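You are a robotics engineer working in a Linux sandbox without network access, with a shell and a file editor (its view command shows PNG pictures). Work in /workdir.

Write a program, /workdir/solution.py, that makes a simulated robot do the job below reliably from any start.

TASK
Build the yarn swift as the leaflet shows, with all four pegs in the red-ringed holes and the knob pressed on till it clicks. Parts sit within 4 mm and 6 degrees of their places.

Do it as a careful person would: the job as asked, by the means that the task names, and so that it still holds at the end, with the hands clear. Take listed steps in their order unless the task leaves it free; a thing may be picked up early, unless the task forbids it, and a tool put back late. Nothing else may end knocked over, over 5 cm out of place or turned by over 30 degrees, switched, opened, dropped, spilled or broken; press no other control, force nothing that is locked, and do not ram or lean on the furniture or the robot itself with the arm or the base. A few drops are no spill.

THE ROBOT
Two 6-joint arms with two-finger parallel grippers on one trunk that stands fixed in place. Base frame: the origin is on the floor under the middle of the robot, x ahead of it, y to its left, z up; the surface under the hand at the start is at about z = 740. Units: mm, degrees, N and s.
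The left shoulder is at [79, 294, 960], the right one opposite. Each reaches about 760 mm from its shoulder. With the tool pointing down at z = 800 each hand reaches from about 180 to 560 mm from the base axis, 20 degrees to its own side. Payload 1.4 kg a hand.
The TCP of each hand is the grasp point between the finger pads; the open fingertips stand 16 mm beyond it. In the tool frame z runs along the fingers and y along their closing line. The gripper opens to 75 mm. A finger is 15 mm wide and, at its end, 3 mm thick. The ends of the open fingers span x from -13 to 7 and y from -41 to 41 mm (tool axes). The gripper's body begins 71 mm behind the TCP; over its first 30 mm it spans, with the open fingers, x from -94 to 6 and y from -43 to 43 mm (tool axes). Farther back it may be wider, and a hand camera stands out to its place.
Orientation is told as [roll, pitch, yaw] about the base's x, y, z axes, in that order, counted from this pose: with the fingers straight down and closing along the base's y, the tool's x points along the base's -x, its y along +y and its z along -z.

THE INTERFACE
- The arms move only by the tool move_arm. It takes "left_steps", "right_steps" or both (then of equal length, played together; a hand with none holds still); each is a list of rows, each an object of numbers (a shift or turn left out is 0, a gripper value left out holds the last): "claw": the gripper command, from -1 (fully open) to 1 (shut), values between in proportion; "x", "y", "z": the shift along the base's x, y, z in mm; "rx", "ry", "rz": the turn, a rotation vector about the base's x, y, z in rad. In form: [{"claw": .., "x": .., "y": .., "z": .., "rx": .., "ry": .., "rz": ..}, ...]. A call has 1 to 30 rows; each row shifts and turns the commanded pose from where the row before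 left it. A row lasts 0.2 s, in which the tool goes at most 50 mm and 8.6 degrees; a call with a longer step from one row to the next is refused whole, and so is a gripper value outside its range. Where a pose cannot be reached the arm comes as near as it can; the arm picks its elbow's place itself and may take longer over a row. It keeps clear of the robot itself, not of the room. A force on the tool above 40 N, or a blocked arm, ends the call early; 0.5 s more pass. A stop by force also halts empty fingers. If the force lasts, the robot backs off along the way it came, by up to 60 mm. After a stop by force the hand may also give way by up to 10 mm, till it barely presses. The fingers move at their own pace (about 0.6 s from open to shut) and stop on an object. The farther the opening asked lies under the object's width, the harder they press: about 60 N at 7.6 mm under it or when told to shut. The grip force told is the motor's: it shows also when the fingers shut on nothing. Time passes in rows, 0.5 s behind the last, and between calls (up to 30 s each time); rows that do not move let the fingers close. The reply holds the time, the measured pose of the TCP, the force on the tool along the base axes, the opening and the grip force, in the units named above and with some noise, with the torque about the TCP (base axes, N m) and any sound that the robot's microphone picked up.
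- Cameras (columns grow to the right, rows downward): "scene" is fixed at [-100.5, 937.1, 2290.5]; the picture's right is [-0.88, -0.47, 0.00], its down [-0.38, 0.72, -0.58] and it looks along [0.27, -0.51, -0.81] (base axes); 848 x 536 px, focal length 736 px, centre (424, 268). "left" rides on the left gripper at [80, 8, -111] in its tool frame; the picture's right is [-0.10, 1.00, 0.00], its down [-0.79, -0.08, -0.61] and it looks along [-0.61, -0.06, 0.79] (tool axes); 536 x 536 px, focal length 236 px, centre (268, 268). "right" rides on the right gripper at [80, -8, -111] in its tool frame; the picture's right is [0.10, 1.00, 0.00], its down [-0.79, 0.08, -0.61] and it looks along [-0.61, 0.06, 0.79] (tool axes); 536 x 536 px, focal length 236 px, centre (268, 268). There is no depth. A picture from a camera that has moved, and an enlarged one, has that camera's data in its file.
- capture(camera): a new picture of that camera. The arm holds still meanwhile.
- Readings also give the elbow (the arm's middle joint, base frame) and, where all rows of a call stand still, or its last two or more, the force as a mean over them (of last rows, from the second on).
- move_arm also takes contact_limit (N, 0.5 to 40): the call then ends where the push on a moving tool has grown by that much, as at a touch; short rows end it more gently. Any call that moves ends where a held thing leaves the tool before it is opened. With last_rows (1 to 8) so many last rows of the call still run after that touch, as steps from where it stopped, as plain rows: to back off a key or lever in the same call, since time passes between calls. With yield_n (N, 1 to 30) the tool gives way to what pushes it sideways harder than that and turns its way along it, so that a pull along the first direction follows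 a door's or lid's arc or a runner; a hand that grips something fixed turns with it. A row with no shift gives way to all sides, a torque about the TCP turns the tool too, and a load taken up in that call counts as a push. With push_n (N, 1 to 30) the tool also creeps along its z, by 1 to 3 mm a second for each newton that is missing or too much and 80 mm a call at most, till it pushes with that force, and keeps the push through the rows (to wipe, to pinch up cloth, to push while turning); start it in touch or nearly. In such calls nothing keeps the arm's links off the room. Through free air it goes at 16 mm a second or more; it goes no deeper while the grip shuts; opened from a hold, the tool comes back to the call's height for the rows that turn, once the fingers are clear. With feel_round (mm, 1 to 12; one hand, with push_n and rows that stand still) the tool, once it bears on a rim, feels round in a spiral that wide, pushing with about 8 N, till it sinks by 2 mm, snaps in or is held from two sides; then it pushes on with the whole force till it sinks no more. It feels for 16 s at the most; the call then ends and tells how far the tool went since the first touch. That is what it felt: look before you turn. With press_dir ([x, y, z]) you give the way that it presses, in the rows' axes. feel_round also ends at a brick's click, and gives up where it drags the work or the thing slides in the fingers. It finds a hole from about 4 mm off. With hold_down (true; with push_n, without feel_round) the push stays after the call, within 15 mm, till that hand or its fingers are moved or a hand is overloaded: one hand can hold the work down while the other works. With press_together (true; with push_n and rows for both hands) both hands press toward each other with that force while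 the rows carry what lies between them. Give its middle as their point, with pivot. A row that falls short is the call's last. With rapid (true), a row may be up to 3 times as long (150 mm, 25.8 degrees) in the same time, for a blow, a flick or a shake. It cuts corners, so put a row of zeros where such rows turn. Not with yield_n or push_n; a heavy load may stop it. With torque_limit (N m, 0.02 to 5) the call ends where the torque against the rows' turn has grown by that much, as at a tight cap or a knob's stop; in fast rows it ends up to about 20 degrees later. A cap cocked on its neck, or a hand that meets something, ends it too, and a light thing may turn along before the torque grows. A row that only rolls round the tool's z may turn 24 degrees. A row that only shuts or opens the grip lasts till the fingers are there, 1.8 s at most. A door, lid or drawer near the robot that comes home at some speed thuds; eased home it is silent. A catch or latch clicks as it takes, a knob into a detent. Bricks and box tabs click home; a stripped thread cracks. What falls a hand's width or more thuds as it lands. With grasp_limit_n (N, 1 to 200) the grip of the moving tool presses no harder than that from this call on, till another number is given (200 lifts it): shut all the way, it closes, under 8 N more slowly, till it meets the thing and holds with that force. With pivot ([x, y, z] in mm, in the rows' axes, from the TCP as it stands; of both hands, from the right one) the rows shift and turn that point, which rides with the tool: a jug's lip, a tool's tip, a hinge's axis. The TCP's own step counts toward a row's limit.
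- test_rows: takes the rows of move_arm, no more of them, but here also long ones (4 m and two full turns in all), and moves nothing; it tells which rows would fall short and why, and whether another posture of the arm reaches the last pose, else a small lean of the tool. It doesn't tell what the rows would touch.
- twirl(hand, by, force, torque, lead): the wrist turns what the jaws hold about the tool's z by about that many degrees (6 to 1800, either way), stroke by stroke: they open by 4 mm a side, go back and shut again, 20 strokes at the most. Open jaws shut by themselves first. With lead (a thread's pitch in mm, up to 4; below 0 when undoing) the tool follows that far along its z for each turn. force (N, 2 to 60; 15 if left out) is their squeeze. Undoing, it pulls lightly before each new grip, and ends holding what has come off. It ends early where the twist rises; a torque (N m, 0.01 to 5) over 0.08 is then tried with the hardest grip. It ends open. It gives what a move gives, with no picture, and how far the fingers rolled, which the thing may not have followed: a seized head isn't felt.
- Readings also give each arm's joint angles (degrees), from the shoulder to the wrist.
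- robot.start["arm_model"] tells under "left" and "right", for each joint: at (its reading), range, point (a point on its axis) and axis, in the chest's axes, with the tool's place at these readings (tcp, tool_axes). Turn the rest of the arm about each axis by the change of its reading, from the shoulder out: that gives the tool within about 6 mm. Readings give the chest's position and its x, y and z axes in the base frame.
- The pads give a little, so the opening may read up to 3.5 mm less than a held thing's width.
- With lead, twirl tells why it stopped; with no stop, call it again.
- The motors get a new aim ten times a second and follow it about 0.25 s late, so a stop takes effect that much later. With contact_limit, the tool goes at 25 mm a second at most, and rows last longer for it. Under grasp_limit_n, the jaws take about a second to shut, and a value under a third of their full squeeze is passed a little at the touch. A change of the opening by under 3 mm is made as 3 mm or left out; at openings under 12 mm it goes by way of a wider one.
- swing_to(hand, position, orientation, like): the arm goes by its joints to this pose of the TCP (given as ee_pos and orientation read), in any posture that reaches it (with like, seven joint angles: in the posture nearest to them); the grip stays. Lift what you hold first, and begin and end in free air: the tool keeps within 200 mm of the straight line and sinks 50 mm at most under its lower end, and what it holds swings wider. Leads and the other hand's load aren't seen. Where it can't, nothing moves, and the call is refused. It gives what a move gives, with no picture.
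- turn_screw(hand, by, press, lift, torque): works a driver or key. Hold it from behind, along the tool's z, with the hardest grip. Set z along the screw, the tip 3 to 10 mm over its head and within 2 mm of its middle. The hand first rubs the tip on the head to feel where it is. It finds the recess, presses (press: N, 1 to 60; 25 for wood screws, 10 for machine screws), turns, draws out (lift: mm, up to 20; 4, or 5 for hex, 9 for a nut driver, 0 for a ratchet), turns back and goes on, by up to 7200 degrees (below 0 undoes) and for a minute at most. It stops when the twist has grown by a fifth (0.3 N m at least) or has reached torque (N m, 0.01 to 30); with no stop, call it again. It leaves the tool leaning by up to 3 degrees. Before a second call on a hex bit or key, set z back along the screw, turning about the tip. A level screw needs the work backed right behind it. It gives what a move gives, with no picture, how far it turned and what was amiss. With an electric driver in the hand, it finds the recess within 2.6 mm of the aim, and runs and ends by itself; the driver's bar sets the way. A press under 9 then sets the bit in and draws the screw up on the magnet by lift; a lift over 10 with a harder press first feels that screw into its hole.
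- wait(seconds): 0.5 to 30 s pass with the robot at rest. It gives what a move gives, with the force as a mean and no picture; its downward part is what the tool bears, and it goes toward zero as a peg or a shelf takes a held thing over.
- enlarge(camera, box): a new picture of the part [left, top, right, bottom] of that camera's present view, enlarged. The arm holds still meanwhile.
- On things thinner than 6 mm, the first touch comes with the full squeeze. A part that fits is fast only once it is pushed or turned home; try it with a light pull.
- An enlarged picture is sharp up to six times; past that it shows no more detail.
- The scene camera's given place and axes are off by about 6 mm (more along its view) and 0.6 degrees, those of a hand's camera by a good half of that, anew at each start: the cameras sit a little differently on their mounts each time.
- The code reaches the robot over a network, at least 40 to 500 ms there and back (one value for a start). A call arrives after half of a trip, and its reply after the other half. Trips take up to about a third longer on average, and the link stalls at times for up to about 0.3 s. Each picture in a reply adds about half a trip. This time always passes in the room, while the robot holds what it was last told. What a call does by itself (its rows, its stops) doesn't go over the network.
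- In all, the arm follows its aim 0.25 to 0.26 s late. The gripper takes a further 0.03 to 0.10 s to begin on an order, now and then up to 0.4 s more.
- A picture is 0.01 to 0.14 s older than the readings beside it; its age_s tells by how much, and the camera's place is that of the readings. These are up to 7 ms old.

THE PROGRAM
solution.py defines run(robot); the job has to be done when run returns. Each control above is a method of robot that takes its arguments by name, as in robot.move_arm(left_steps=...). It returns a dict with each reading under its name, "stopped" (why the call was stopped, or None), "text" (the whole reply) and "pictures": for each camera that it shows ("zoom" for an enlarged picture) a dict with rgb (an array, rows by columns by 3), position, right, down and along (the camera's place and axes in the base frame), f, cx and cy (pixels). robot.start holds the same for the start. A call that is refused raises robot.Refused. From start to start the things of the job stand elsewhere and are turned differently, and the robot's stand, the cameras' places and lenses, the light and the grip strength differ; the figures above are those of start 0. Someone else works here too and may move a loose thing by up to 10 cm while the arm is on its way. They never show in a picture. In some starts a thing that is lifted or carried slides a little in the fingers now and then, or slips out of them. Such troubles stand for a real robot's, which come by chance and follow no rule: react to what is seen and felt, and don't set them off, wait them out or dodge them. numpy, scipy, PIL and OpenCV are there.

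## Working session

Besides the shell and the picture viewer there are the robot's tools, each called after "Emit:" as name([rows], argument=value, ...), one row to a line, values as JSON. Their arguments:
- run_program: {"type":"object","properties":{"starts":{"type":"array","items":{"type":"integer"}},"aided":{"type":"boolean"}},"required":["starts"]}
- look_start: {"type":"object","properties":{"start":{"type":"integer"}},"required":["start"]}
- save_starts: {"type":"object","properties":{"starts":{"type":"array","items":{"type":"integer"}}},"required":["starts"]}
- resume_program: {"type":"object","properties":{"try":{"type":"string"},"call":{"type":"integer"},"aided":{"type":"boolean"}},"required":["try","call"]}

Start 0 reads:
time: 0.0
left_ee_pos: [338.4, 201.9, 968.9]
left_orientation: [-0.6, -0.3, -0.2]
left_contact_force: [0.5, 0.6, -0.7]
left_wrist_torque: [-0.03, -0.04, 0.02]
left_opening: 74.9
left_gripper_force: 0.0
left_joint angles: [16.7, 13.9, 0.0, 91.4, 74.2, 89.5, 16.5]
left_elbow: [140.1, 275.8, 1216.1]
right_ee_pos: [274.0, -452.1, 966.7]
right_orientation: [-0.1, 0.3, -0.4]
right_contact_force: [0.7, -0.6, 1.6]
right_wrist_torque: [0.01, -0.05, 0.0]
right_opening: 74.9
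right_gripper_force: 0.1
right_joint angles: [-30.5, 6.2, 0.0, 101.1, 72.9, 90.2, -30.1]
right_elbow: [102.1, -325.1, 1222.1]
chest position: [-0.0, 0.0, 960.0]
chest axes: [[1.0, 0.0004, 0.0], [-0.0004, 1.0, 0.0], [0.0, 0.0, 1.0]]
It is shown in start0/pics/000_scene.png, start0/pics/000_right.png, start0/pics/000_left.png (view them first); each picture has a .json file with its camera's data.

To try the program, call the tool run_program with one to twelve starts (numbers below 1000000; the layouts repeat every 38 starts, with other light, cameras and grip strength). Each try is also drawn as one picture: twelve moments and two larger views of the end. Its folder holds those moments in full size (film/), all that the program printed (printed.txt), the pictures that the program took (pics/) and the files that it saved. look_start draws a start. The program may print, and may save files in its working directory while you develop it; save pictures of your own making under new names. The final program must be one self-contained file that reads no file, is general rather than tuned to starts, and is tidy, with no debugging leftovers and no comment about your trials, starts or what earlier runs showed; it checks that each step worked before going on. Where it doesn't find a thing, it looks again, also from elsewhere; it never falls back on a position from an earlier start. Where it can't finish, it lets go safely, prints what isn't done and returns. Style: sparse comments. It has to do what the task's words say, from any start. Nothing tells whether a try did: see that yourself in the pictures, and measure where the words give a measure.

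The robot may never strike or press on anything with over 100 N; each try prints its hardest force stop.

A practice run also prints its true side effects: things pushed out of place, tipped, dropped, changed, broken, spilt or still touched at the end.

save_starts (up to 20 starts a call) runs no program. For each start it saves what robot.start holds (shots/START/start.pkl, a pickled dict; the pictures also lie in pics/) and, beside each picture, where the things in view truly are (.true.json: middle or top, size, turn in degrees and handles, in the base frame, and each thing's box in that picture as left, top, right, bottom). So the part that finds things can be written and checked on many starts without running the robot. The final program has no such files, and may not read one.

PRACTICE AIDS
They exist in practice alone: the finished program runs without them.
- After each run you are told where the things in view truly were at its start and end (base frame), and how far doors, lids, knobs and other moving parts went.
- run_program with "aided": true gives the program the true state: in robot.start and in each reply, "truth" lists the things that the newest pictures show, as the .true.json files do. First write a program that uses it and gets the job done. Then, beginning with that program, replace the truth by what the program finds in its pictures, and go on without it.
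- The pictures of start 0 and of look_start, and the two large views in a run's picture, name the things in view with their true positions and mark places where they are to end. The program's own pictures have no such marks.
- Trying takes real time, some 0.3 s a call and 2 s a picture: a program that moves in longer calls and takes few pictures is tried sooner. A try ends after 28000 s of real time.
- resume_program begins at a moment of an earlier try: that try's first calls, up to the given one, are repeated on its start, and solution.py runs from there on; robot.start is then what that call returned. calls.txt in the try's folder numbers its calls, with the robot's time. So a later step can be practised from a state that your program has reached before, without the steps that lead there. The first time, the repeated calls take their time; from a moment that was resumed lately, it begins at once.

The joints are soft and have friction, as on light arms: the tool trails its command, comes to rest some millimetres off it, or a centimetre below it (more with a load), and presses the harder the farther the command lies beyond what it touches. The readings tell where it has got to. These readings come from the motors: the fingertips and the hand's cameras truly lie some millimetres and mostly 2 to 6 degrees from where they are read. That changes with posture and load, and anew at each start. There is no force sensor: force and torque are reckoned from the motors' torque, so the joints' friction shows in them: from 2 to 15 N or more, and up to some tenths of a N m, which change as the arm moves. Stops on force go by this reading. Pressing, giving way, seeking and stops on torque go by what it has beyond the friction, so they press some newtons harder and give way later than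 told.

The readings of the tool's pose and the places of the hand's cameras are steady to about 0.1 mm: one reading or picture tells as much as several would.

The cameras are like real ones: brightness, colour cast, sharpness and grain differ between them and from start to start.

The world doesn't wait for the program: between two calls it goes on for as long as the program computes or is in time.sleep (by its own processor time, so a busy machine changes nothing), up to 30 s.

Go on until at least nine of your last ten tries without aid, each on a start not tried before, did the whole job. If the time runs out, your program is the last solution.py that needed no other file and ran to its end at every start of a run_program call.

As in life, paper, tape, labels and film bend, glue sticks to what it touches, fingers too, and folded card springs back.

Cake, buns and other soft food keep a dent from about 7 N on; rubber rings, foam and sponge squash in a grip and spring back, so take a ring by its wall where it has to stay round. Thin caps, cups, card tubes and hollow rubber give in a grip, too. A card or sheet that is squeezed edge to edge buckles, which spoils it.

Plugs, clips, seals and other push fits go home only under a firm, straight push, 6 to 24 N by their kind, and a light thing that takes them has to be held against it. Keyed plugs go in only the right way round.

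```bash
cd /workdir; ls -laR . | head -50; cat start0/pics/*.json; nproc; free -g; python3 -V
```

```text
.:
total 16
drwxr-xr-x  4 agent agent 4096 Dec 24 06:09 .
drwxr-xr-x 22 root  root  4096 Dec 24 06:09 ..
drwxr-xr-x  2 agent agent 4096 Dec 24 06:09 pics
drwxr-xr-x  3 agent agent 4096 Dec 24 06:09 start0

./pics:
total 8
drwxr-xr-x 2 agent agent 4096 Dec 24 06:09 .
drwxr-xr-x 4 agent agent 4096 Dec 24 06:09 ..

./start0:
total 12
drwxr-xr-x 3 agent agent 4096 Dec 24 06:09 .
drwxr-xr-x 4 agent agent 4096 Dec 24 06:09 ..
drwxr-xr-x 2 agent agent 4096 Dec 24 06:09 pics

./start0/pics:
total 1348
drwxr-xr-x 2 agent agent   4096 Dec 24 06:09 .
drwxr-xr-x 3 agent agent   4096 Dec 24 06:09 ..
-rw-r--r-- 1 agent agent    196 Jan  1  1970 000_left.json
-rw-r--r-- 1 agent agent 356385 Jan  1  1970 000_left.png
-rw-r--r-- 1 agent agent    198 Jan  1  1970 000_right.json
-rw-r--r-- 1 agent agent 400025 Jan  1  1970 000_right.png
-rw-r--r-- 1 agent agent    197 Jan  1  1970 000_scene.json
-rw-r--r-- 1 agent agent 596474 Jan  1  1970 000_scene.png
{"position": [257.3, 211.0, 1078.9], "right": [0.1014, 0.9948, -0.0105], "down": [0.7835, -0.0734, 0.617], "along": [0.613, -0.0708, -0.7869], "f": 235.9, "cx": 268.0, "cy": 268.0, "age_s": 0.023}{"position": [195.3, -459.7, 1078.3], "right": [-0.0912, 0.9958, -0.0017], "down": [0.7907, 0.0735, 0.6078], "along": [0.6054, 0.0541, -0.7941], "f": 235.9, "cx": 268.0, "cy": 268.0, "age_s": 0.036}{"position": [-100.5, 937.1, 2290.5], "right": [-0.8843, -0.467, 0.0], "down": [-0.3805, 0.7205, -0.5798], "along": [0.2708, -0.5127, -0.8148], "f": 736.3, "cx": 424.0, "cy": 268.0, "age_s": 0.052}2
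               total        used        free      shared  buff/cache   available
Mem:               3           0           3           0           0           3
Swap:              0           0           0
Python 3.13.15
```

View /workdir/start0/pics/000_scene.png

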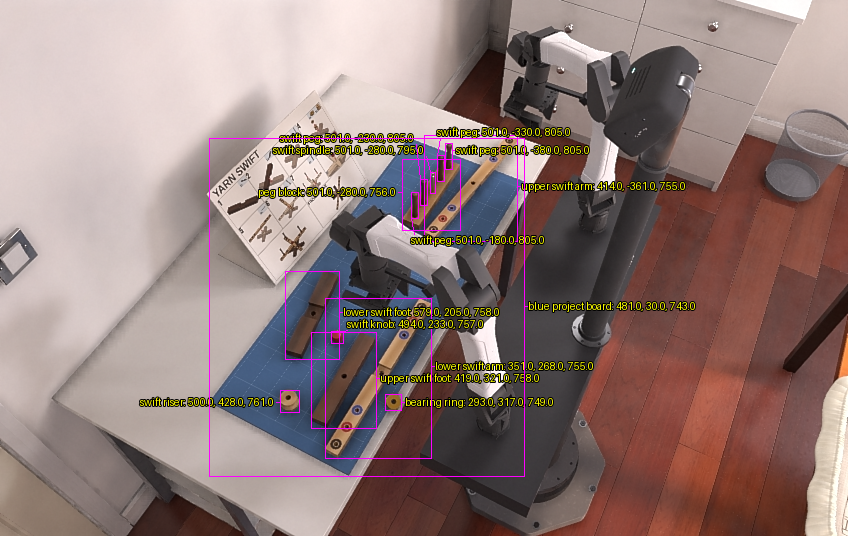

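View /workdir/start0/pics/000_right.png

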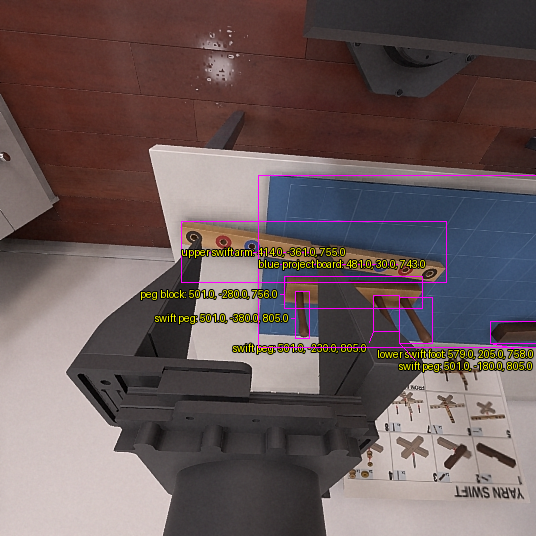

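View /workdir/start0/pics/000_left.png

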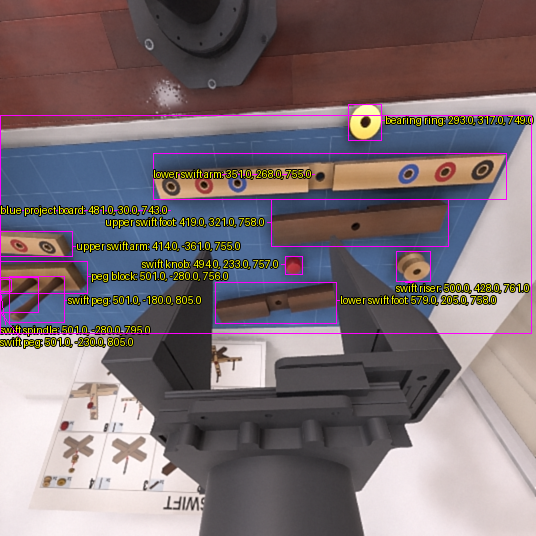

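Emit:
save_starts(starts=[0,1,2,3,4,5,6,7,8,9,10,11,12,13,14,15,16,17,18,19])

```text
shots/0: start.pkl, pics/000_scene.true.json, pics/000_right.true.json, pics/000_left.true.json
shots/1: start.pkl, pics/000_scene.true.json, pics/000_right.true.json, pics/000_left.true.json
shots/2: start.pkl, pics/000_scene.true.json, pics/000_right.true.json, pics/000_left.true.json
shots/3: start.pkl, pics/000_scene.true.json, pics/000_right.true.json, pics/000_left.true.json
shots/4: start.pkl, pics/000_scene.true.json, pics/000_right.true.json, pics/000_left.true.json
shots/5: start.pkl, pics/000_scene.true.json, pics/000_right.true.json, pics/000_left.true.json
shots/6: start.pkl, pics/000_scene.true.json, pics/000_right.true.json, pics/000_left.true.json
shots/7: start.pkl, pics/000_scene.true.json, pics/000_right.true.json, pics/000_left.true.json
shots/8: start.pkl, pics/000_scene.true.json, pics/000_right.true.json, pics/000_left.true.json
shots/9: start.pkl, pics/000_scene.true.json, pics/000_right.true.json, pics/000_left.true.json
shots/10: start.pkl, pics/000_scene.true.json, pics/000_right.true.json, pics/000_left.true.json
shots/11: start.pkl, pics/000_scene.true.json, pics/000_right.true.json, pics/000_left.true.json
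shots/12: start.pkl, pics/000_scene.true.json, pics/000_right.true.json, pics/000_left.true.json
shots/13: start.pkl, pics/000_scene.true.json, pics/000_right.true.json, pics/000_left.true.json
shots/14: start.pkl, pics/000_scene.true.json, pics/000_right.true.json, pics/000_left.true.json
shots/15: start.pkl, pics/000_scene.true.json, pics/000_right.true.json, pics/000_left.true.json
shots/16: start.pkl, pics/000_scene.true.json, pics/000_right.true.json, pics/000_left.true.json
shots/17: start.pkl, pics/000_scene.true.json, pics/000_right.true.json, pics/000_left.true.json
shots/18: start.pkl, pics/000_scene.true.json, pics/000_right.true.json, pics/000_left.true.json
shots/19: start.pkl, pics/000_scene.true.json, pics/000_right.true.json, pics/000_left.true.json
```

```bash
cd /workdir; cat > solution.py <<'E'
import numpy as np
from PIL import Image
def run(robot):
    print({k:(v if k not in('pictures',) else list(v)) for k,v in robot.start.items()})
    for i,box in enumerate([[200,85,390,290],[205,150,300,240],[270,90,370,190],[230,200,330,290],[290,150,385,240],[270,260,440,470],[390,130,530,250]]):
        r=robot.enlarge(camera='scene',box=box)
        print(r['text'])
        print({k:(v if k!='rgb' else v.shape) for k,v in r['pictures']['zoom'].items()})
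E
```

```text
(no output)
```

Emit:
run_program(starts=[0], aided=true)

```text
start 0: the program ran to its end; ended at 1 s after 7 calls; force stops 0; side effects: none; picture: runs/002_start0/film.png
truly, at the start (base frame, mm): lower swift foot middle [579.0, 205.0, 758.0], turned -80.0 degrees; upper swift foot middle [419.0, 321.0, 758.0], turned 93.0 degrees; swift spindle middle [501.0, -280.0, 795.0], turned -90.0 degrees; swift riser middle [500.0, 428.0, 761.0], turned -109.0 degrees; bearing ring middle [293.0, 317.0, 749.0], turned 81.0 degrees; lower swift arm middle [351.0, 268.0, 755.0], turned -90.0 degrees; upper swift arm middle [414.0, -361.0, 755.0], turned 84.0 degrees; swift peg middle [501.0, -180.0, 805.0], turned -90.0 degrees; swift peg middle [501.0, -230.0, 805.0], turned -90.0 degrees; swift peg middle [501.0, -330.0, 805.0], turned -90.0 degrees; swift peg middle [501.0, -380.0, 805.0], turned -90.0 degrees; swift knob middle [494.0, 233.0, 757.0], turned -174.0 degrees; blue project board middle [481.0, 30.0, 743.0], turned -90.0 degrees; peg block middle [501.0, -280.0, 756.0], turned -90.0 degrees
truly, at the end (base frame, mm): lower swift foot middle [579.0, 205.0, 758.0], turned -80.0 degrees; upper swift foot middle [419.0, 321.0, 758.0], turned 93.0 degrees; swift spindle middle [501.0, -280.0, 795.0], turned -90.0 degrees; swift riser middle [500.0, 428.0, 761.0], turned -109.0 degrees; bearing ring middle [293.0, 317.0, 749.0], turned 81.0 degrees; lower swift arm middle [351.0, 268.0, 755.0], turned -90.0 degrees; upper swift arm middle [414.0, -361.0, 755.0], turned 84.0 degrees; swift peg middle [501.0, -180.0, 805.0], turned -90.0 degrees; swift peg middle [501.0, -230.0, 805.0], turned -90.0 degrees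; swift peg middle [501.0, -330.0, 805.0], turned -90.0 degrees; swift peg middle [501.0, -380.0, 805.0], turned -90.0 degrees; swift knob middle [494.0, 233.0, 757.0], turned -174.0 degrees; blue project board middle [481.0, 30.0, 743.0], turned -90.0 degrees; peg block middle [501.0, -280.0, 756.0], turned -90.0 degrees
2.6], [318.4, -452.4, 137.5]], 'axis': [[0.0, 0.0, 1.0], [0.5076, 0.8616, 0.0], [0.0, 0.0, 0.0], [0.5076, 0.8616, 0.0], [0.5076, 0.8616, 0.0], [-0.8616, 0.5076, 0.0039], [-0.0055, -0.0016, -1.0]], 'slides': [False, False, False, False, False, False, False], 'tcp': [273.7, -452.3, 6.7], 'tool_axes': [[-1.0, 0.0074, 0.0055], [0.0074, 1.0, -0.0017], [-0.0055, -0.0016, -1.0]]}}}
2.61 times; it has an f, cx and cy of its own
{'position': array([-100.5,  937.1, 2290.5]), 'right': array([-0.8843, -0.467 ,  0.    ]), 'down': array([-0.3805,  0.7205, -0.5798]), 'along': array([ 0.2708, -0.5127, -0.8148]), 'f': 1925.2, 'cx': 761.3, 'cy': 478.5, 'age_s': 0.052, 'rgb': (536, 848, 3)}
5.96 times; it has an f, cx and cy of its own
{'position': array([-100.5,  937.1, 2290.5]), 'right': array([-0.8843, -0.467 ,  0.    ]), 'down': array([-0.3805,  0.7205, -0.5798]), 'along': array([ 0.2708, -0.5127, -0.8148]), 'f': 4385.2, 'cx': 1445.4, 'cy': 702.8, 'age_s': 0.049, 'rgb': (536, 848, 3)}
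5.36 times; it has an f, cx and cy of its own
{'position': array([-100.5,  937.1, 2290.5]), 'right': array([-0.8843, -0.467 ,  0.    ]), 'down': array([-0.3805,  0.7205, -0.5798]), 'along': array([ 0.2708, -0.5127, -0.8148]), 'f': 3946.7, 'cx': 981.4, 'cy': 954.1, 'age_s': 0.022, 'rgb': (536, 848, 3)}
5.96 times; it has an f, cx and cy of its own
{'position': array([-100.5,  937.1, 2290.5]), 'right': array([-0.8843, -0.467 ,  0.    ]), 'down': array([-0.3805,  0.7205, -0.5798]), 'along': array([ 0.2708, -0.5127, -0.8148]), 'f': 4385.2, 'cx': 1281.6, 'cy': 405.0, 'age_s': 0.029, 'rgb': (536, 848, 3)}
5.96 times; it has an f, cx and cy of its own
{'position': array([-100.5,  937.1, 2290.5]), 'right': array([-0.8843, -0.467 ,  0.    ]), 'down': array([-0.3805,  0.7205, -0.5798]), 'along': array([ 0.2708, -0.5127, -0.8148]), 'f': 4385.2, 'cx': 939.2, 'cy': 702.8, 'age_s': 0.039, 'rgb': (536, 848, 3)}
2.55 times; it has an f, cx and cy of its own
{'position': array([-100.5,  937.1, 2290.5]), 'right': array([-0.8843, -0.467 ,  0.    ]), 'down': array([-0.3805,  0.7205, -0.5798]), 'along': array([ 0.2708, -0.5127, -0.8148]), 'f': 1879.4, 'cx': 600.1, 'cy': 20.4, 'age_s': 0.035, 'rgb': (536, 848, 3)}
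4.47 times; it has an f, cx and cy of its own
{'position': array([-100.5,  937.1, 2290.5]), 'right': array([-0.8843, -0.467 ,  0.    ]), 'down': array([-0.3805,  0.7205, -0.5798]), 'along': array([ 0.2708, -0.5127, -0.8148]), 'f': 3288.9, 'cx': 263.2, 'cy': 616.4, 'age_s': 0.055, 'rgb': (536, 848, 3)}
```

```bash
cd /workdir; ls -R runs | head -50; cat runs/002_start0/printed.txt | head -c 6000; echo; cat shots/0/pics/000_scene.true.json; cat runs/002_start0/calls.txt
```

```text
runs:
002_start0

runs/002_start0:
calls.txt
film
film.png
pics
printed.txt
solution.py

runs/002_start0/film:
00_0s.png
01_0s.png
02_0s.png
03_0s.png
04_0s.png
05_0s.png
06_1s.png
07_1s.png
08_1s.png
09_1s.png
10_1s.png
11_1s.png

runs/002_start0/pics:
000_left.json
000_left.png
000_right.json
000_right.png
000_scene.json
000_scene.png
001_zoom.json
001_zoom.png
002_zoom.json
002_zoom.png
003_zoom.json
003_zoom.png
004_zoom.json
004_zoom.png
005_zoom.json
005_zoom.png
006_zoom.json
006_zoom.png
007_zoom.json
007_zoom.png
{'stopped': None, 'text': 'time: 0.0\nleft_ee_pos: [338.4, 201.9, 968.9]\nleft_orientation: [-0.6, -0.3, -0.2]\nleft_contact_force: [0.5, 0.6, -0.7]\nleft_wrist_torque: [-0.03, -0.04, 0.02]\nleft_opening: 74.9\nleft_gripper_force: 0.0\nleft_joint angles: [16.7, 13.9, 0.0, 91.4, 74.2, 89.5, 16.5]\nleft_elbow: [140.1, 275.8, 1216.1]\nright_ee_pos: [274.0, -452.1, 966.7]\nright_orientation: [-0.1, 0.3, -0.4]\nright_contact_force: [0.7, -0.6, 1.6]\nright_wrist_torque: [0.01, -0.05, 0.0]\nright_opening: 74.9\nright_gripper_force: 0.1\nright_joint angles: [-30.5, 6.2, 0.0, 101.1, 72.9, 90.2, -30.1]\nright_elbow: [102.1, -325.1, 1222.1]\nchest position: [-0.0, 0.0, 960.0]\nchest axes: [[1.0, 0.0004, 0.0], [-0.0004, 1.0, 0.0], [0.0, 0.0, 1.0]]', 'time': 0.0, 'left_ee_pos': [338.4, 201.9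, 968.9], 'left_orientation': [-0.6, -0.3, -0.2], 'left_contact_force': [0.5, 0.6, -0.7], 'left_wrist_torque': [-0.03, -0.04, 0.02], 'left_opening': 74.9, 'left_gripper_force': 0.0, 'left_joint angles': [16.7, 13.9, 0.0, 91.4, 74.2, 89.5, 16.5], 'left_elbow': [140.1, 275.8, 1216.1], 'right_ee_pos': [274.0, -452.1, 966.7], 'right_orientation': [-0.1, 0.3, -0.4], 'right_contact_force': [0.7, -0.6, 1.6], 'right_wrist_torque': [0.01, -0.05, 0.0], 'right_opening': 74.9, 'right_gripper_force': 0.1, 'right_joint angles': [-30.5, 6.2, 0.0, 101.1, 72.9, 90.2, -30.1], 'right_elbow': [102.1, -325.1, 1222.1], 'chest position': [-0.0, 0.0, 960.0], 'chest axes': [[1.0, 0.0004, 0.0], [-0.0004, 1.0, 0.0], [0.0, 0.0, 1.0]], 'truth': [{'name': 'lower swift foot', 'centre': [579.0, 205.0, 758.0], 'size': [240.0, 40.0, 24.0], 'yaw': -80.0, 'tilt': 0, 'foot_top_z': [746.0, 770.0]}, {'name': 'upper swift foot', 'centre': [419.0, 321.0, 758.0], 'size': [240.0, 40.0, 24.0], 'yaw': 93.0, 'tilt': 0, 'foot_top_z': [746.0, 770.0]}, {'name': 'swift spindle', 'centre': [501.0, -280.0, 795.0], 'size': [12.0, 12.0, 89.0], 'yaw': -90.0, 'tilt': 0, 'foot_top_z': [751.0, 840.0]}, {'name': 'swift riser', 'centre': [500.0, 428.0, 761.0], 'size': [42.0, 42.0, 30.0], 'yaw': -109.0, 'tilt': 0, 'foot_top_z': [746.0, 776.0]}, {'name': 'bearing ring', 'centre': [293.0, 317.0, 749.0], 'size': [35.0, 35.0, 8.0], 'yaw': 81.0, 'tilt': 18, 'foot_top_z': [739.0, 759.0]}, {'name': 'lower swift arm', 'centre': [351.0, 268.0, 755.0], 'size': [440.0, 32.0, 18.0], 'yaw': -90.0, 'tilt': 0, 'foot_top_z': [746.0, 764.0]}, {'name': 'upper swift arm', 'centre': [414.0, -361.0, 755.0], 'size': [440.0, 32.0, 18.0], 'yaw': 84.0, 'tilt': 0, 'foot_top_z': [746.0, 764.0]}, {'name': 'swift peg', 'centre': [501.0, -180.0, 805.0], 'size':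 [18.0, 18.0, 104.0], 'yaw': -90.0, 'tilt': 0, 'foot_top_z': [753.0, 857.0]}, {'name': 'swift peg', 'centre': [501.0, -230.0, 805.0], 'size': [18.0, 18.0, 104.0], 'yaw': -90.0, 'tilt': 0, 'foot_top_z': [753.0, 857.0]}, {'name': 'swift peg', 'centre': [501.0, -330.0, 805.0], 'size': [18.0, 18.0, 104.0], 'yaw': -90.0, 'tilt': 0, 'foot_top_z': [753.0, 857.0]}, {'name': 'swift peg', 'centre': [501.0, -380.0, 805.0], 'size': [18.0, 18.0, 104.0], 'yaw': -90.0, 'tilt': 0, 'foot_top_z': [753.0, 857.0]}, {'name': 'swift knob', 'centre': [494.0, 233.0, 757.0], 'size': [28.0, 28.0, 22.0], 'yaw': -174.0, 'tilt': 0, 'foot_top_z': [746.0, 768.0]}, {'name': 'blue project board', 'centre': [481.0, 30.0, 743.0], 'size': [960.0, 370.0, 6.0], 'yaw': -90.0, 'tilt': 0, 'foot_top_z': [740.0, 746.0]}, {'name': 'peg block', 'centre': [501.0, -280.0, 756.0], 'size': [250.0, 50.0, 20.0], 'yaw': -90.0, 'tilt': 0, 'foot_top_z': [746.0, 766.0]}], 'pictures': ['scene', 'right', 'left'], 'arm_model': {'left': {'at': [16.72, 13.89, 0.0, 91.45, 74.21, 89.5, 16.46], 'range': [[-148.0, 173.0], [-88.0, 118.0], [0.0, 0.0], [2.0, 175.0], [-88.0, 88.0], [2.0, 178.0], [-118.0, 118.0]], 'point': [[60.0, 300.0, -40.9], [79.1, 294.2, 0.0], [79.1, 294.2, 0.0], [139.8, 276.0, 256.3], [381.3, 203.5, 249.3], [419.7, 192.0, 175.7], [382.1, 203.0, 140.1]], 'axis': [[0.0, 0.0, -1.0], [0.2876, 0.9577, 0.0], [0.0, 0.0, 0.0], [0.2876, 0.9577, 0.0], [0.2876, 0.9577, 0.0], [0.9577, -0.2876, 0.0079], [-0.005, 0.0107, 0.9999]], 'slides': [False, False, False, False, False, False, False], 'tcp': [338.7, 201.8, 8.8], 'tool_axes': [[-1.0, 0.0044, -0.0051], [0.0045, 0.9999, -0.0106], [0.005, -0.0107, -0.9999]]}, 'right': {'at': [-30.5, 6.25, 0.0, 101.08, 72.9, 90.24, -30.08], 'range': [[-148.0, 173.0], [-88.0, 118.0], [0.0, 0.0],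 [2.0, 175.0], [-88.0, 88.0], [2.0, 178.0], [-118.0, 118.0]], 'point': [[60.0, -300.0, -40.9], [77.2, -310.1, 0.0], [77.2, -310.1, 0.0], [102.0, -324.7, 262.4], [318.9, -452.5, 246.8], [352.7, -472.4, 172.6], [318.4, -452.4, 137.5]], 'axis': [[0.0, 0.0, 1.0], [0.5076, 0.8616, 0.0], [0.0, 0.0, 0.0], [0.5076, 0.8616, 0.0], [0.5076, 0.8616, 0.0], [-0.8616, 0.5076, 0.0039], [-0.0055, -0.0016, -1.0]], 'slides': [False, False, False, False, False, False, False], 'tcp': [273.7, -452.3, 6.7], 'tool_axes': [[-1.0, 0.0074, 0.0055], [0.0074, 1.0, -0.0017], [-0.0055, -0.0016, -1.0]]}}}
2.61 times; it has an f, cx and cy of its own
{'position': array([-100.5,  937.1, 2290.5]), 'right': array([-0.8843, -0.467 ,  0.    ]), 'down': array([-0.3805,  0.7205, -0.5798]), 'along': array([ 0.2708, -0.5127, -0.8148]), 'f': 1925.2, 'cx': 761.3, 'cy': 478.5, 'age_s': 0.052, 'rgb': (536, 848, 3)}
5.96 times; it has an f, cx and cy of its own
{'position': array([-100.5,  937.1, 2290.5]), 'right': array([-0.8843, -0.467 ,  0.    ]), 'down': array([-0.3805,  0.7205, -0.5798]), 'along': array([ 0.2708, -0.5127, -0.8148]), 'f': 4385.2, 'cx': 1445.4, 'cy': 702.8, 'age_s': 0.049, 'rgb': (536, 848, 3)}
5.36 times; it has an f, cx and cy of its own
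{'position': array([-100.5,  937.1, 2290.5]), 'right': array([-0.8843, -0.467 ,  0.    ]), 'down': array([-0.3805,  0.7205, -0.5798]), 'along': array([ 0.2708, -0.5127, -0.8148]), 'f': 3946.7, 'cx': 981.4, 'cy': 954.1, 'age_s': 0.022, 'rgb': (536, 848, 3)}
5.96 times; it has an f, cx and cy of its own
{'position': array([-100.5,  937.1, 2290.5]), 'right': array([-0.8843, -
{"time_s": 0.0, "things": [{"name": "lower swift foot", "centre": [579.0, 205.0, 758.0], "size": [240.0, 40.0, 24.0], "yaw": -80.0, "tilt": 0, "foot_top_z": [746.0, 770.0], "box": [285, 271, 339, 359]}, {"name": "upper swift foot", "centre": [419.0, 321.0, 758.0], "size": [240.0, 40.0, 24.0], "yaw": 93.0, "tilt": 0, "foot_top_z": [746.0, 770.0], "box": [311, 332, 376, 428]}, {"name": "swift spindle", "centre": [501.0, -280.0, 795.0], "size": [12.0, 12.0, 89.0], "yaw": -90.0, "tilt": 0, "foot_top_z": [751.0, 840.0], "box": [430, 172, 435, 193]}, {"name": "swift riser", "centre": [500.0, 428.0, 761.0], "size": [42.0, 42.0, 30.0], "yaw": -109.0, "tilt": 0, "foot_top_z": [746.0, 776.0], "box": [280, 390, 299, 412]}, {"name": "bearing ring", "centre": [293.0, 317.0, 749.0], "size": [35.0, 35.0, 8.0], "yaw": 81.0, "tilt": 18, "foot_top_z": [739.0, 759.0], "box": [385, 394, 401, 410]}, {"name": "lower swift arm", "centre": [351.0, 268.0, 755.0], "size": [440.0, 32.0, 18.0], "yaw": -90.0, "tilt": 0, "foot_top_z": [746.0, 764.0], "box": [325, 298, 431, 458]}, {"name": "upper swift arm", "centre": [414.0, -361.0, 755.0], "size": [440.0, 32.0, 18.0], "yaw": 84.0, "tilt": 0, "foot_top_z": [746.0, 764.0], "box": [424, 135, 517, 241]}, {"name": "swift peg", "centre": [501.0, -180.0, 805.0], "size": [18.0, 18.0, 104.0], "yaw": -90.0, "tilt": 0, "foot_top_z": [753.0, 857.0], "box": [411, 192, 418, 218]}, {"name": "swift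 peg", "centre": [501.0, -230.0, 805.0], "size": [18.0, 18.0, 104.0], "yaw": -90.0, "tilt": 0, "foot_top_z": [753.0, 857.0], "box": [420, 179, 427, 205]}, {"name": "swift peg", "centre": [501.0, -330.0, 805.0], "size": [18.0, 18.0, 104.0], "yaw": -90.0, "tilt": 0, "foot_top_z": [753.0, 857.0], "box": [437, 155, 444, 181]}, {"name": "swift peg", "centre": [501.0, -380.0, 805.0], "size": [18.0, 18.0, 104.0], "yaw": -90.0, "tilt": 0, "foot_top_z": [753.0, 857.0], "box": [445, 143, 452, 169]}, {"name": "swift knob", "centre": [494.0, 233.0, 757.0], "size": [28.0, 28.0, 22.0], "yaw": -174.0, "tilt": 0, "foot_top_z": [746.0, 768.0], "box": [331, 331, 343, 343]}, {"name": "blue project board", "centre": [481.0, 30.0, 743.0], "size": [960.0, 370.0, 6.0], "yaw": -90.0, "tilt": 0, "foot_top_z": [740.0, 746.0], "box": [209, 138, 524, 476]}, {"name": "peg block", "centre": [501.0, -280.0, 756.0], "size": [250.0, 50.0, 20.0], "yaw": -90.0, "tilt": 0, "foot_top_z": [746.0, 766.0], "box": [402, 159, 460, 230]}]}1 0.1 s enlarge
2 0.2 s enlarge
3 0.4 s enlarge
4 0.5 s enlarge
5 0.6 s enlarge
6 0.8 s enlarge
7 0.9 s enlarge
```

View /workdir/runs/002_start0/pics/001_zoom.png

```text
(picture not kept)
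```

View /workdir/runs/002_start0/pics/006_zoom.png

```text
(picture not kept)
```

View /workdir/runs/002_start0/pics/007_zoom.png

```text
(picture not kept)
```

Emit:
save_starts(starts=[20,21,22,23,24,25])

```text
shots/20: start.pkl, pics/000_scene.true.json, pics/000_right.true.json, pics/000_left.true.json
shots/21: start.pkl, pics/000_scene.true.json, pics/000_right.true.json, pics/000_left.true.json
shots/22: start.pkl, pics/000_scene.true.json, pics/000_right.true.json, pics/000_left.true.json
shots/23: start.pkl, pics/000_scene.true.json, pics/000_right.true.json, pics/000_left.true.json
shots/24: start.pkl, pics/000_scene.true.json, pics/000_right.true.json, pics/000_left.true.json
shots/25: start.pkl, pics/000_scene.true.json, pics/000_right.true.json, pics/000_left.true.json
```

```bash
cd /workdir; cat > t1.py <<'E'
import json,pickle,glob,numpy as np
from PIL import Image
for s in range(26):
    t=json.load(open(f'shots/{s}/pics/000_scene.true.json'))['things']
    st=pickle.load(open(f'shots/{s}/start.pkl','rb'))
    print(s,'L',st['left_ee_pos'],'R',st['right_ee_pos'],'chest',st['chest position'],'cam',st['pictures']['scene']['position'], st['pictures']['scene']['f'])
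    print('   ',' | '.join(f"{x['name'].replace('swift ','')} {x['centre'][0]:.0f},{x['centre'][1]:.0f},{x['centre'][2]:.0f} y{x['yaw']:.0f}"+(f" t{x['tilt']}" if x['tilt'] else '') for x in t if x['name']!='swift peg'), len(t))
ims=[Image.open(f'shots/{s}/pics/000_scene.png').convert('RGB') for s in range(1,13)]
W=Image.new('RGB',(636*3,402*4))
for i,im in enumerate(ims): W.paste(im.resize((636,402)),((i%3)*636,(i//3)*402))
W.save('pics/m1.png')
import cv2
a=cv2.imread('runs/002_start0/pics/001_zoom.png')
E
python3 t1.py
```

```text
0 L [338.4, 201.9, 968.9] R [274.0, -452.1, 966.7] chest [-0.0, 0.0, 960.0] cam [-100.5  937.1 2290.5] 736.3
    lower foot 579,205,758 y-80 | upper foot 419,321,758 y93 | spindle 501,-280,795 y-90 | riser 500,428,761 y-109 | bearing ring 293,317,749 y81 t18 | lower arm 351,268,755 y-90 | upper arm 414,-361,755 y84 | knob 494,233,757 y-174 | blue project board 481,30,743 y-90 | peg block 501,-280,756 y-90 14
1 L [265.1, 69.6, 969.2] R [337.3, -203.6, 968.4] chest [0.2, -0.2, 959.9] cam [ 187.4 -736.8 1562.8] 540.1
    lower foot 533,19,758 y-112 | upper foot 382,385,758 y-86 | spindle 451,-280,795 y-90 | riser 379,173,761 y-113 | bearing ring 248,249,750 y99 | lower arm 301,268,755 y-90 | upper arm 287,-297,755 y80 | knob 487,188,757 y97 | peg block 451,-280,756 y-90 | blue project board 431,30,743 y-90 14
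2 L [269.7, 24.4, 969.2] R [342.1, -375.2, 968.9] chest [0.0, 0.0, 960.1] cam [ 139.8  -68.  1873.4] 614.4
    lower foot 430,-147,758 y-167 | upper foot 491,58,758 y89 | spindle 398,-351,795 y-90 | riser 477,259,761 y90 | bearing ring 481,402,750 y-178 | lower arm 249,197,755 y-90 | upper arm 249,-279,755 y-90 | knob 341,-65,757 y-141 | peg block 398,-351,756 y-90 | blue project board 379,-41,743 y-90 14
3 L [318.3, 96.5, 969.8] R [256.9, -472.8, 966.4] chest [-0.1, -0.0, 959.9] cam [-223.4  871.2 2301.7] 736.3
    lower foot 519,-4,758 y91 | upper foot 565,296,758 y-177 | spindle 501,-280,795 y-90 | riser 611,434,761 y167 | bearing ring 512,352,750 y-179 | lower arm 329,257,755 y-88 | upper arm 351,-208,755 y-90 | knob 574,495,757 y-128 | blue project board 481,30,743 y-90 | peg block 501,-280,756 y-90 14
4 L [255.5, 99.6, 1003.1] R [243.0, -486.4, 1015.2] chest [-0.1, 0.0, 960.0] cam [ -17.3 -916.2 1091. ] 736.3
    lower foot 569,-6,758 y-46 | upper foot 424,321,758 y-90 | spindle 503,-298,795 y-90 | riser 589,392,761 y77 | bearing ring 601,236,750 y-38 | lower arm 349,249,755 y-90 | upper arm 378,-341,755 y107 | knob 520,310,757 y-93 | blue project board 481,11,743 y-90 | peg block 503,-298,756 y-90 14
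5 L [302.5, 387.8, 965.8] R [349.2, -291.8, 967.4] chest [0.1, -0.0, 960.1] cam [-1024.6 -1333.6  2004.1] 736.3
    lower foot 471,-70,758 y-90 | upper foot 551,364,758 y86 | spindle 451,-380,795 y-90 | riser 542,1,761 y-174 | bearing ring 527,202,750 y-36 | lower arm 301,168,755 y-90 | upper arm 358,-215,755 y87 | knob 358,304,757 y76 | peg block 451,-380,756 y-90 | blue project board 431,-70,743 y-90 14
6 L [360.6, 262.9, 969.1] R [291.0, -419.9, 1003.6] chest [0.1, -0.1, 960.0] cam [ 284.8 -471.4 1742.9] 563.7
    lower foot 537,183,758 y110 | upper foot 362,549,758 y89 | spindle 455,-164,795 y-90 | riser 547,507,761 y79 | bearing ring 501,383,750 y46 | lower arm 300,383,755 y-90 | upper arm 317,-192,755 y-102 | knob 358,103,757 y17 | blue project board 432,146,743 y-90 | peg block 455,-164,756 y-90 | leaflet 759,134,873 y-83 15
7 L [294.9, 409.0, 967.3] R [296.9, -263.4, 1014.4] chest [0.2, -0.0, 959.9] cam [  68.2 -660.5 1467.1] 631.2
    lower foot 322,-169,758 y-100 | upper foot 443,253,758 y-96 | spindle 501,-330,795 y-90 | riser 584,369,761 y116 | bearing ring 548,116,750 y149 | lower arm 351,218,755 y-90 | upper arm 421,-177,755 y-86 | knob 410,77,757 y0 | peg block 501,-330,756 y-90 | blue project board 481,-20,743 y-90 14
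8 L [286.3, 173.9, 1008.6] R [288.7, -418.1, 963.9] chest [0.1, -0.0, 960.0] cam [  32.4 -377.5 1717.6] 567.6
    lower foot 521,174,758 y-91 | upper foot 498,425,758 y-165 | spindle 451,-180,795 y-90 | riser 520,533,761 y-37 | bearing ring 413,199,750 y-172 | lower arm 301,368,755 y-90 | upper arm 344,-177,755 y102 | knob 440,582,757 y-44 | blue project board 431,130,743 y-90 | peg block 451,-180,756 y-90 14
9 L [314.1, 233.1, 969.3] R [287.7, -418.3, 966.4] chest [-0.0, 0.1, 960.1] cam [ 204.6 -436.3 1736.1] 589.2
    lower foot 508,175,758 y-165 | upper foot 595,414,758 y-33 | spindle 498,-221,795 y-90 | riser 482,540,761 y-17 | bearing ring 421,85,750 y135 | lower arm 347,327,755 y-90 | upper arm 610,-110,755 y-85 | knob 455,287,757 y-40 | blue project board 478,89,743 y-90 | peg block 498,-221,756 y-90 14
10 L [253.8, 105.0, 1010.1] R [329.3, -221.9, 967.7] chest [0.0, -0.1, 960.1] cam [  98.5 -829.1 1373.6] 575.9
    lower foot 339,12,758 y80 | upper foot 326,290,758 y-90 | spindle 401,-330,795 y-90 | riser 497,402,761 y57 | bearing ring 535,46,750 y129 | lower arm 251,218,755 y-90 | upper arm 251,-258,755 y-90 | knob 478,215,757 y-108 | peg block 401,-330,756 y-90 | blue project board 381,-20,743 y-90 14
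11 L [313.1, 110.5, 969.3] R [304.6, -138.3, 969.1] chest [-0.0, 0.1, 960.0] cam [ -585.  -1185.   1901.2] 736.3
    lower foot 352,103,758 y-74 | upper foot 361,378,758 y-83 | spindle 401,-330,795 y-90 | riser 473,342,761 y131 | bearing ring 448,458,750 y94 | lower arm 251,218,755 y-90 | upper arm 282,-363,755 y101 | knob 476,63,757 y168 | blue project board 381,-20,743 y-90 | peg block 401,-330,756 y-90 14
12 L [256.0, 96.1, 1011.5] R [242.4, -485.2, 965.6] chest [-0.0, -0.1, 959.9] cam [ -14.1   19.1 2234.6] 736.3
    lower foot 477,8,758 y8 | upper foot 376,340,758 y-90 | spindle 451,-280,795 y-90 | riser 503,308,761 y-40 | bearing ring 536,150,750 y77 | lower arm 255,334,755 y87 | upper arm 325,-272,755 y-103 | knob 485,486,757 y-110 | blue project board 431,30,743 y-90 | peg block 451,-280,756 y-90 14
13 L [271.2, 37.2, 970.4] R [300.5, -254.0, 968.0] chest [0.1, 0.1, 960.0] cam [  84.1  870.4 1502.8] 496.7
    lower foot 572,-182,758 y-95 | upper foot 470,511,757 y120 t2 | spindle 452,-272,795 y-90 | riser 564,307,761 y-74 | bearing ring 365,67,750 y85 | lower arm 300,276,755 y-90 | upper arm 302,-200,755 y-90 | knob 581,384,757 y-106 | peg block 452,-272,756 y-90 | blue project board 431,38,743 y-90 14
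14 L [305.8, 128.3, 968.6] R [250.1, -481.1, 1024.2] chest [0.1, -0.2, 960.1] cam [-308.   867.5 2225.9] 736.3
    lower foot 580,49,758 y77 | upper foot 426,340,758 y-90 | spindle 501,-280,795 y-90 | riser 507,283,761 y-64 | bearing ring 633,272,750 y77 | lower arm 351,268,755 y-90 | upper arm 338,-259,755 y85 | knob 475,-6,757 y103 | blue project board 481,30,743 y-90 | peg block 501,-280,756 y-90 14
15 L [272.6, 27.7, 969.8] R [308.8, -245.7, 995.1] chest [0.1, -0.1, 959.9] cam [ -590.5 -1125.6  2046.5] 736.3
    lower foot 470,-4,758 y-76 | upper foot 326,240,758 y-90 | spindle 401,-380,795 y-90 | riser 517,318,761 y116 | bearing ring 389,247,750 y-144 | lower arm 251,168,755 y-90 | upper arm 250,-424,755 y-78 | knob 307,37,757 y-169 | blue project board 381,-70,743 y-90 | peg block 401,-380,756 y-90 | leaflet 682,31,873 y-91 15
16 L [302.6, 142.5, 1017.2] R [276.5, -442.0, 966.1] chest [0.1, 0.1, 960.2] cam [  46.8 -405.8 1700.4] 538.6
    lower foot 518,175,758 y-173 | upper foot 624,400,758 y-92 | spindle 500,-215,795 y-90 | riser 473,268,761 y166 | bearing ring 409,247,750 y92 | lower arm 352,334,755 y-90 | upper arm 371,-125,755 y90 | knob 464,88,757 y156 | blue project board 481,95,743 y-90 | peg block 500,-215,756 y-90 14
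17 L [271.4, 29.2, 970.7] R [209.3, -529.7, 1016.0] chest [-0.0, -0.2, 960.0] cam [-178.6  728.3 2272. ] 736.3
    lower foot 499,-97,758 y-113 | upper foot 427,213,758 y-90 | spindle 506,-407,795 y-90 | riser 543,191,761 y-12 | bearing ring 624,62,750 y-31 | lower arm 333,127,755 y-88 | upper arm 356,-336,755 y-90 | knob 600,187,757 y-169 | blue project board 484,-97,743 y-90 | peg block 506,-407,756 y-90 14
18 L [255.1, 469.4, 1009.7] R [271.1, -456.3, 969.6] chest [-0.1, -0.2, 960.0] cam [ 201.  -549.  1672.8] 590.8
    lower foot 519,123,758 y29 | upper foot 439,391,758 y85 | spindle 501,-280,795 y-90 | riser 559,424,761 y134 | bearing ring 622,290,750 y84 | lower arm 351,268,755 y-90 | upper arm 340,-243,755 y81 | knob 526,350,757 y-173 | peg block 501,-280,756 y-90 13
19 L [268.4, 452.5, 966.0] R [258.3, -473.0, 1030.8] chest [0.0, 0.0, 960.0] cam [ 226.3 -476.2 1777.1] 636.5
    lower foot 521,76,758 y127 | upper foot 511,555,757 y124 t2 | spindle 451,-230,795 y-90 | riser 362,207,761 y114 | bearing ring 583,397,750 y-10 | lower arm 260,336,755 y-86 | upper arm 386,-177,755 y-91 | knob 569,255,757 y176 | peg block 451,-230,756 y-90 13
20 L [348.5, 190.1, 969.5] R [269.4, -459.9, 988.2] chest [-0.0, 0.0, 960.0] cam [-532.   815.1 2249.7] 736.3
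    lower foot 405,24,758 y104 | upper foot 400,378,758 y-94 | spindle 457,-242,795 y-90 | riser 522,462,761 y-176 | bearing ring 490,407,750 y83 | lower arm 317,395,755 y-92 | upper arm 307,-170,755 y-90 | knob 577,134,757 y-44 | blue project board 437,68,743 y-90 | peg block 457,-242,756 y-90 14
21 L [288.0, 167.2, 996.6] R [267.7, -456.1, 1021.6] chest [-0.0, 0.0, 960.1] cam [-223.1  896.3 2237.4] 736.3
    lower foot 465,86,758 y-95 | upper foot 426,340,758 y-90 | spindle 501,-280,795 y-90 | riser 568,434,761 y-78 | bearing ring 492,434,750 y-23 | lower arm 351,268,755 y-90 | upper arm 351,-208,755 y-90 | knob 481,245,757 y18 | blue project board 481,30,743 y-90 | peg block 501,-280,756 y-90 14
22 L [319.2, 98.9, 968.8] R [229.9, -503.8, 965.9] chest [0.1, 0.2, 960.0] cam [  44.8 -156.4 2183.4] 736.3
    lower foot 528,-120,758 y-174 | upper foot 603,178,758 y-84 | spindle 504,-324,795 y-90 | riser 596,369,761 y-4 | bearing ring 469,34,750 y-162 | lower arm 355,224,755 y-90 | upper arm 354,-252,755 y-90 | knob 517,450,757 y90 | blue project board 484,-14,743 y-90 | peg block 504,-324,756 y-90 14
23 L [272.4, 24.1, 970.8] R [330.6, -217.6, 967.8] chest [0.0, 0.0, 959.9] cam [  55.6  121.1 1857.8] 715.0
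    lower foot 424,-111,758 y18 | upper foot 317,409,758 y-94 | spindle 401,-330,795 y-90 | riser 387,275,761 y-171 | bearing ring 478,266,750 y151 | lower arm 205,301,755 y-93 | upper arm 231,-167,755 y90 | knob 274,185,757 y150 | peg block 401,-330,756 y-90 | blue project board 381,-20,743 y-90 14
24 L [306.8, 375.8, 965.5] R [289.8, -323.7, 1011.5] chest [0.1, 0.0, 960.1] cam [-342.   667.9 1842.8] 736.3
    lower foot 420,-37,758 y170 | upper foot 371,311,758 y93 | spindle 404,-387,795 y-90 | riser 533,170,761 y-87 | bearing ring 464,202,750 y77 | lower arm 254,161,755 y-90 | upper arm 258,-469,755 y86 | knob 513,315,757 y-157 | peg block 404,-387,756 y-90 | blue project board 384,-77,743 y-90 14
25 L [307.8, 374.2, 967.1] R [336.6, -370.3, 967.3] chest [0.1, -0.0, 959.9] cam [ -740.  -1474.8  2256.6] 736.3
    lower foot 423,-64,758 y-89 | upper foot 357,367,758 y-93 | spindle 407,-375,795 y-89 | riser 482,58,761 y-124 | bearing ring 333,-59,750 y100 | lower arm 252,154,755 y-89 | upper arm 263,-320,755 y75 | knob 444,392,757 y-179 | peg block 407,-375,756 y-89 | blue project board 383,-65,743 y-89 14
```

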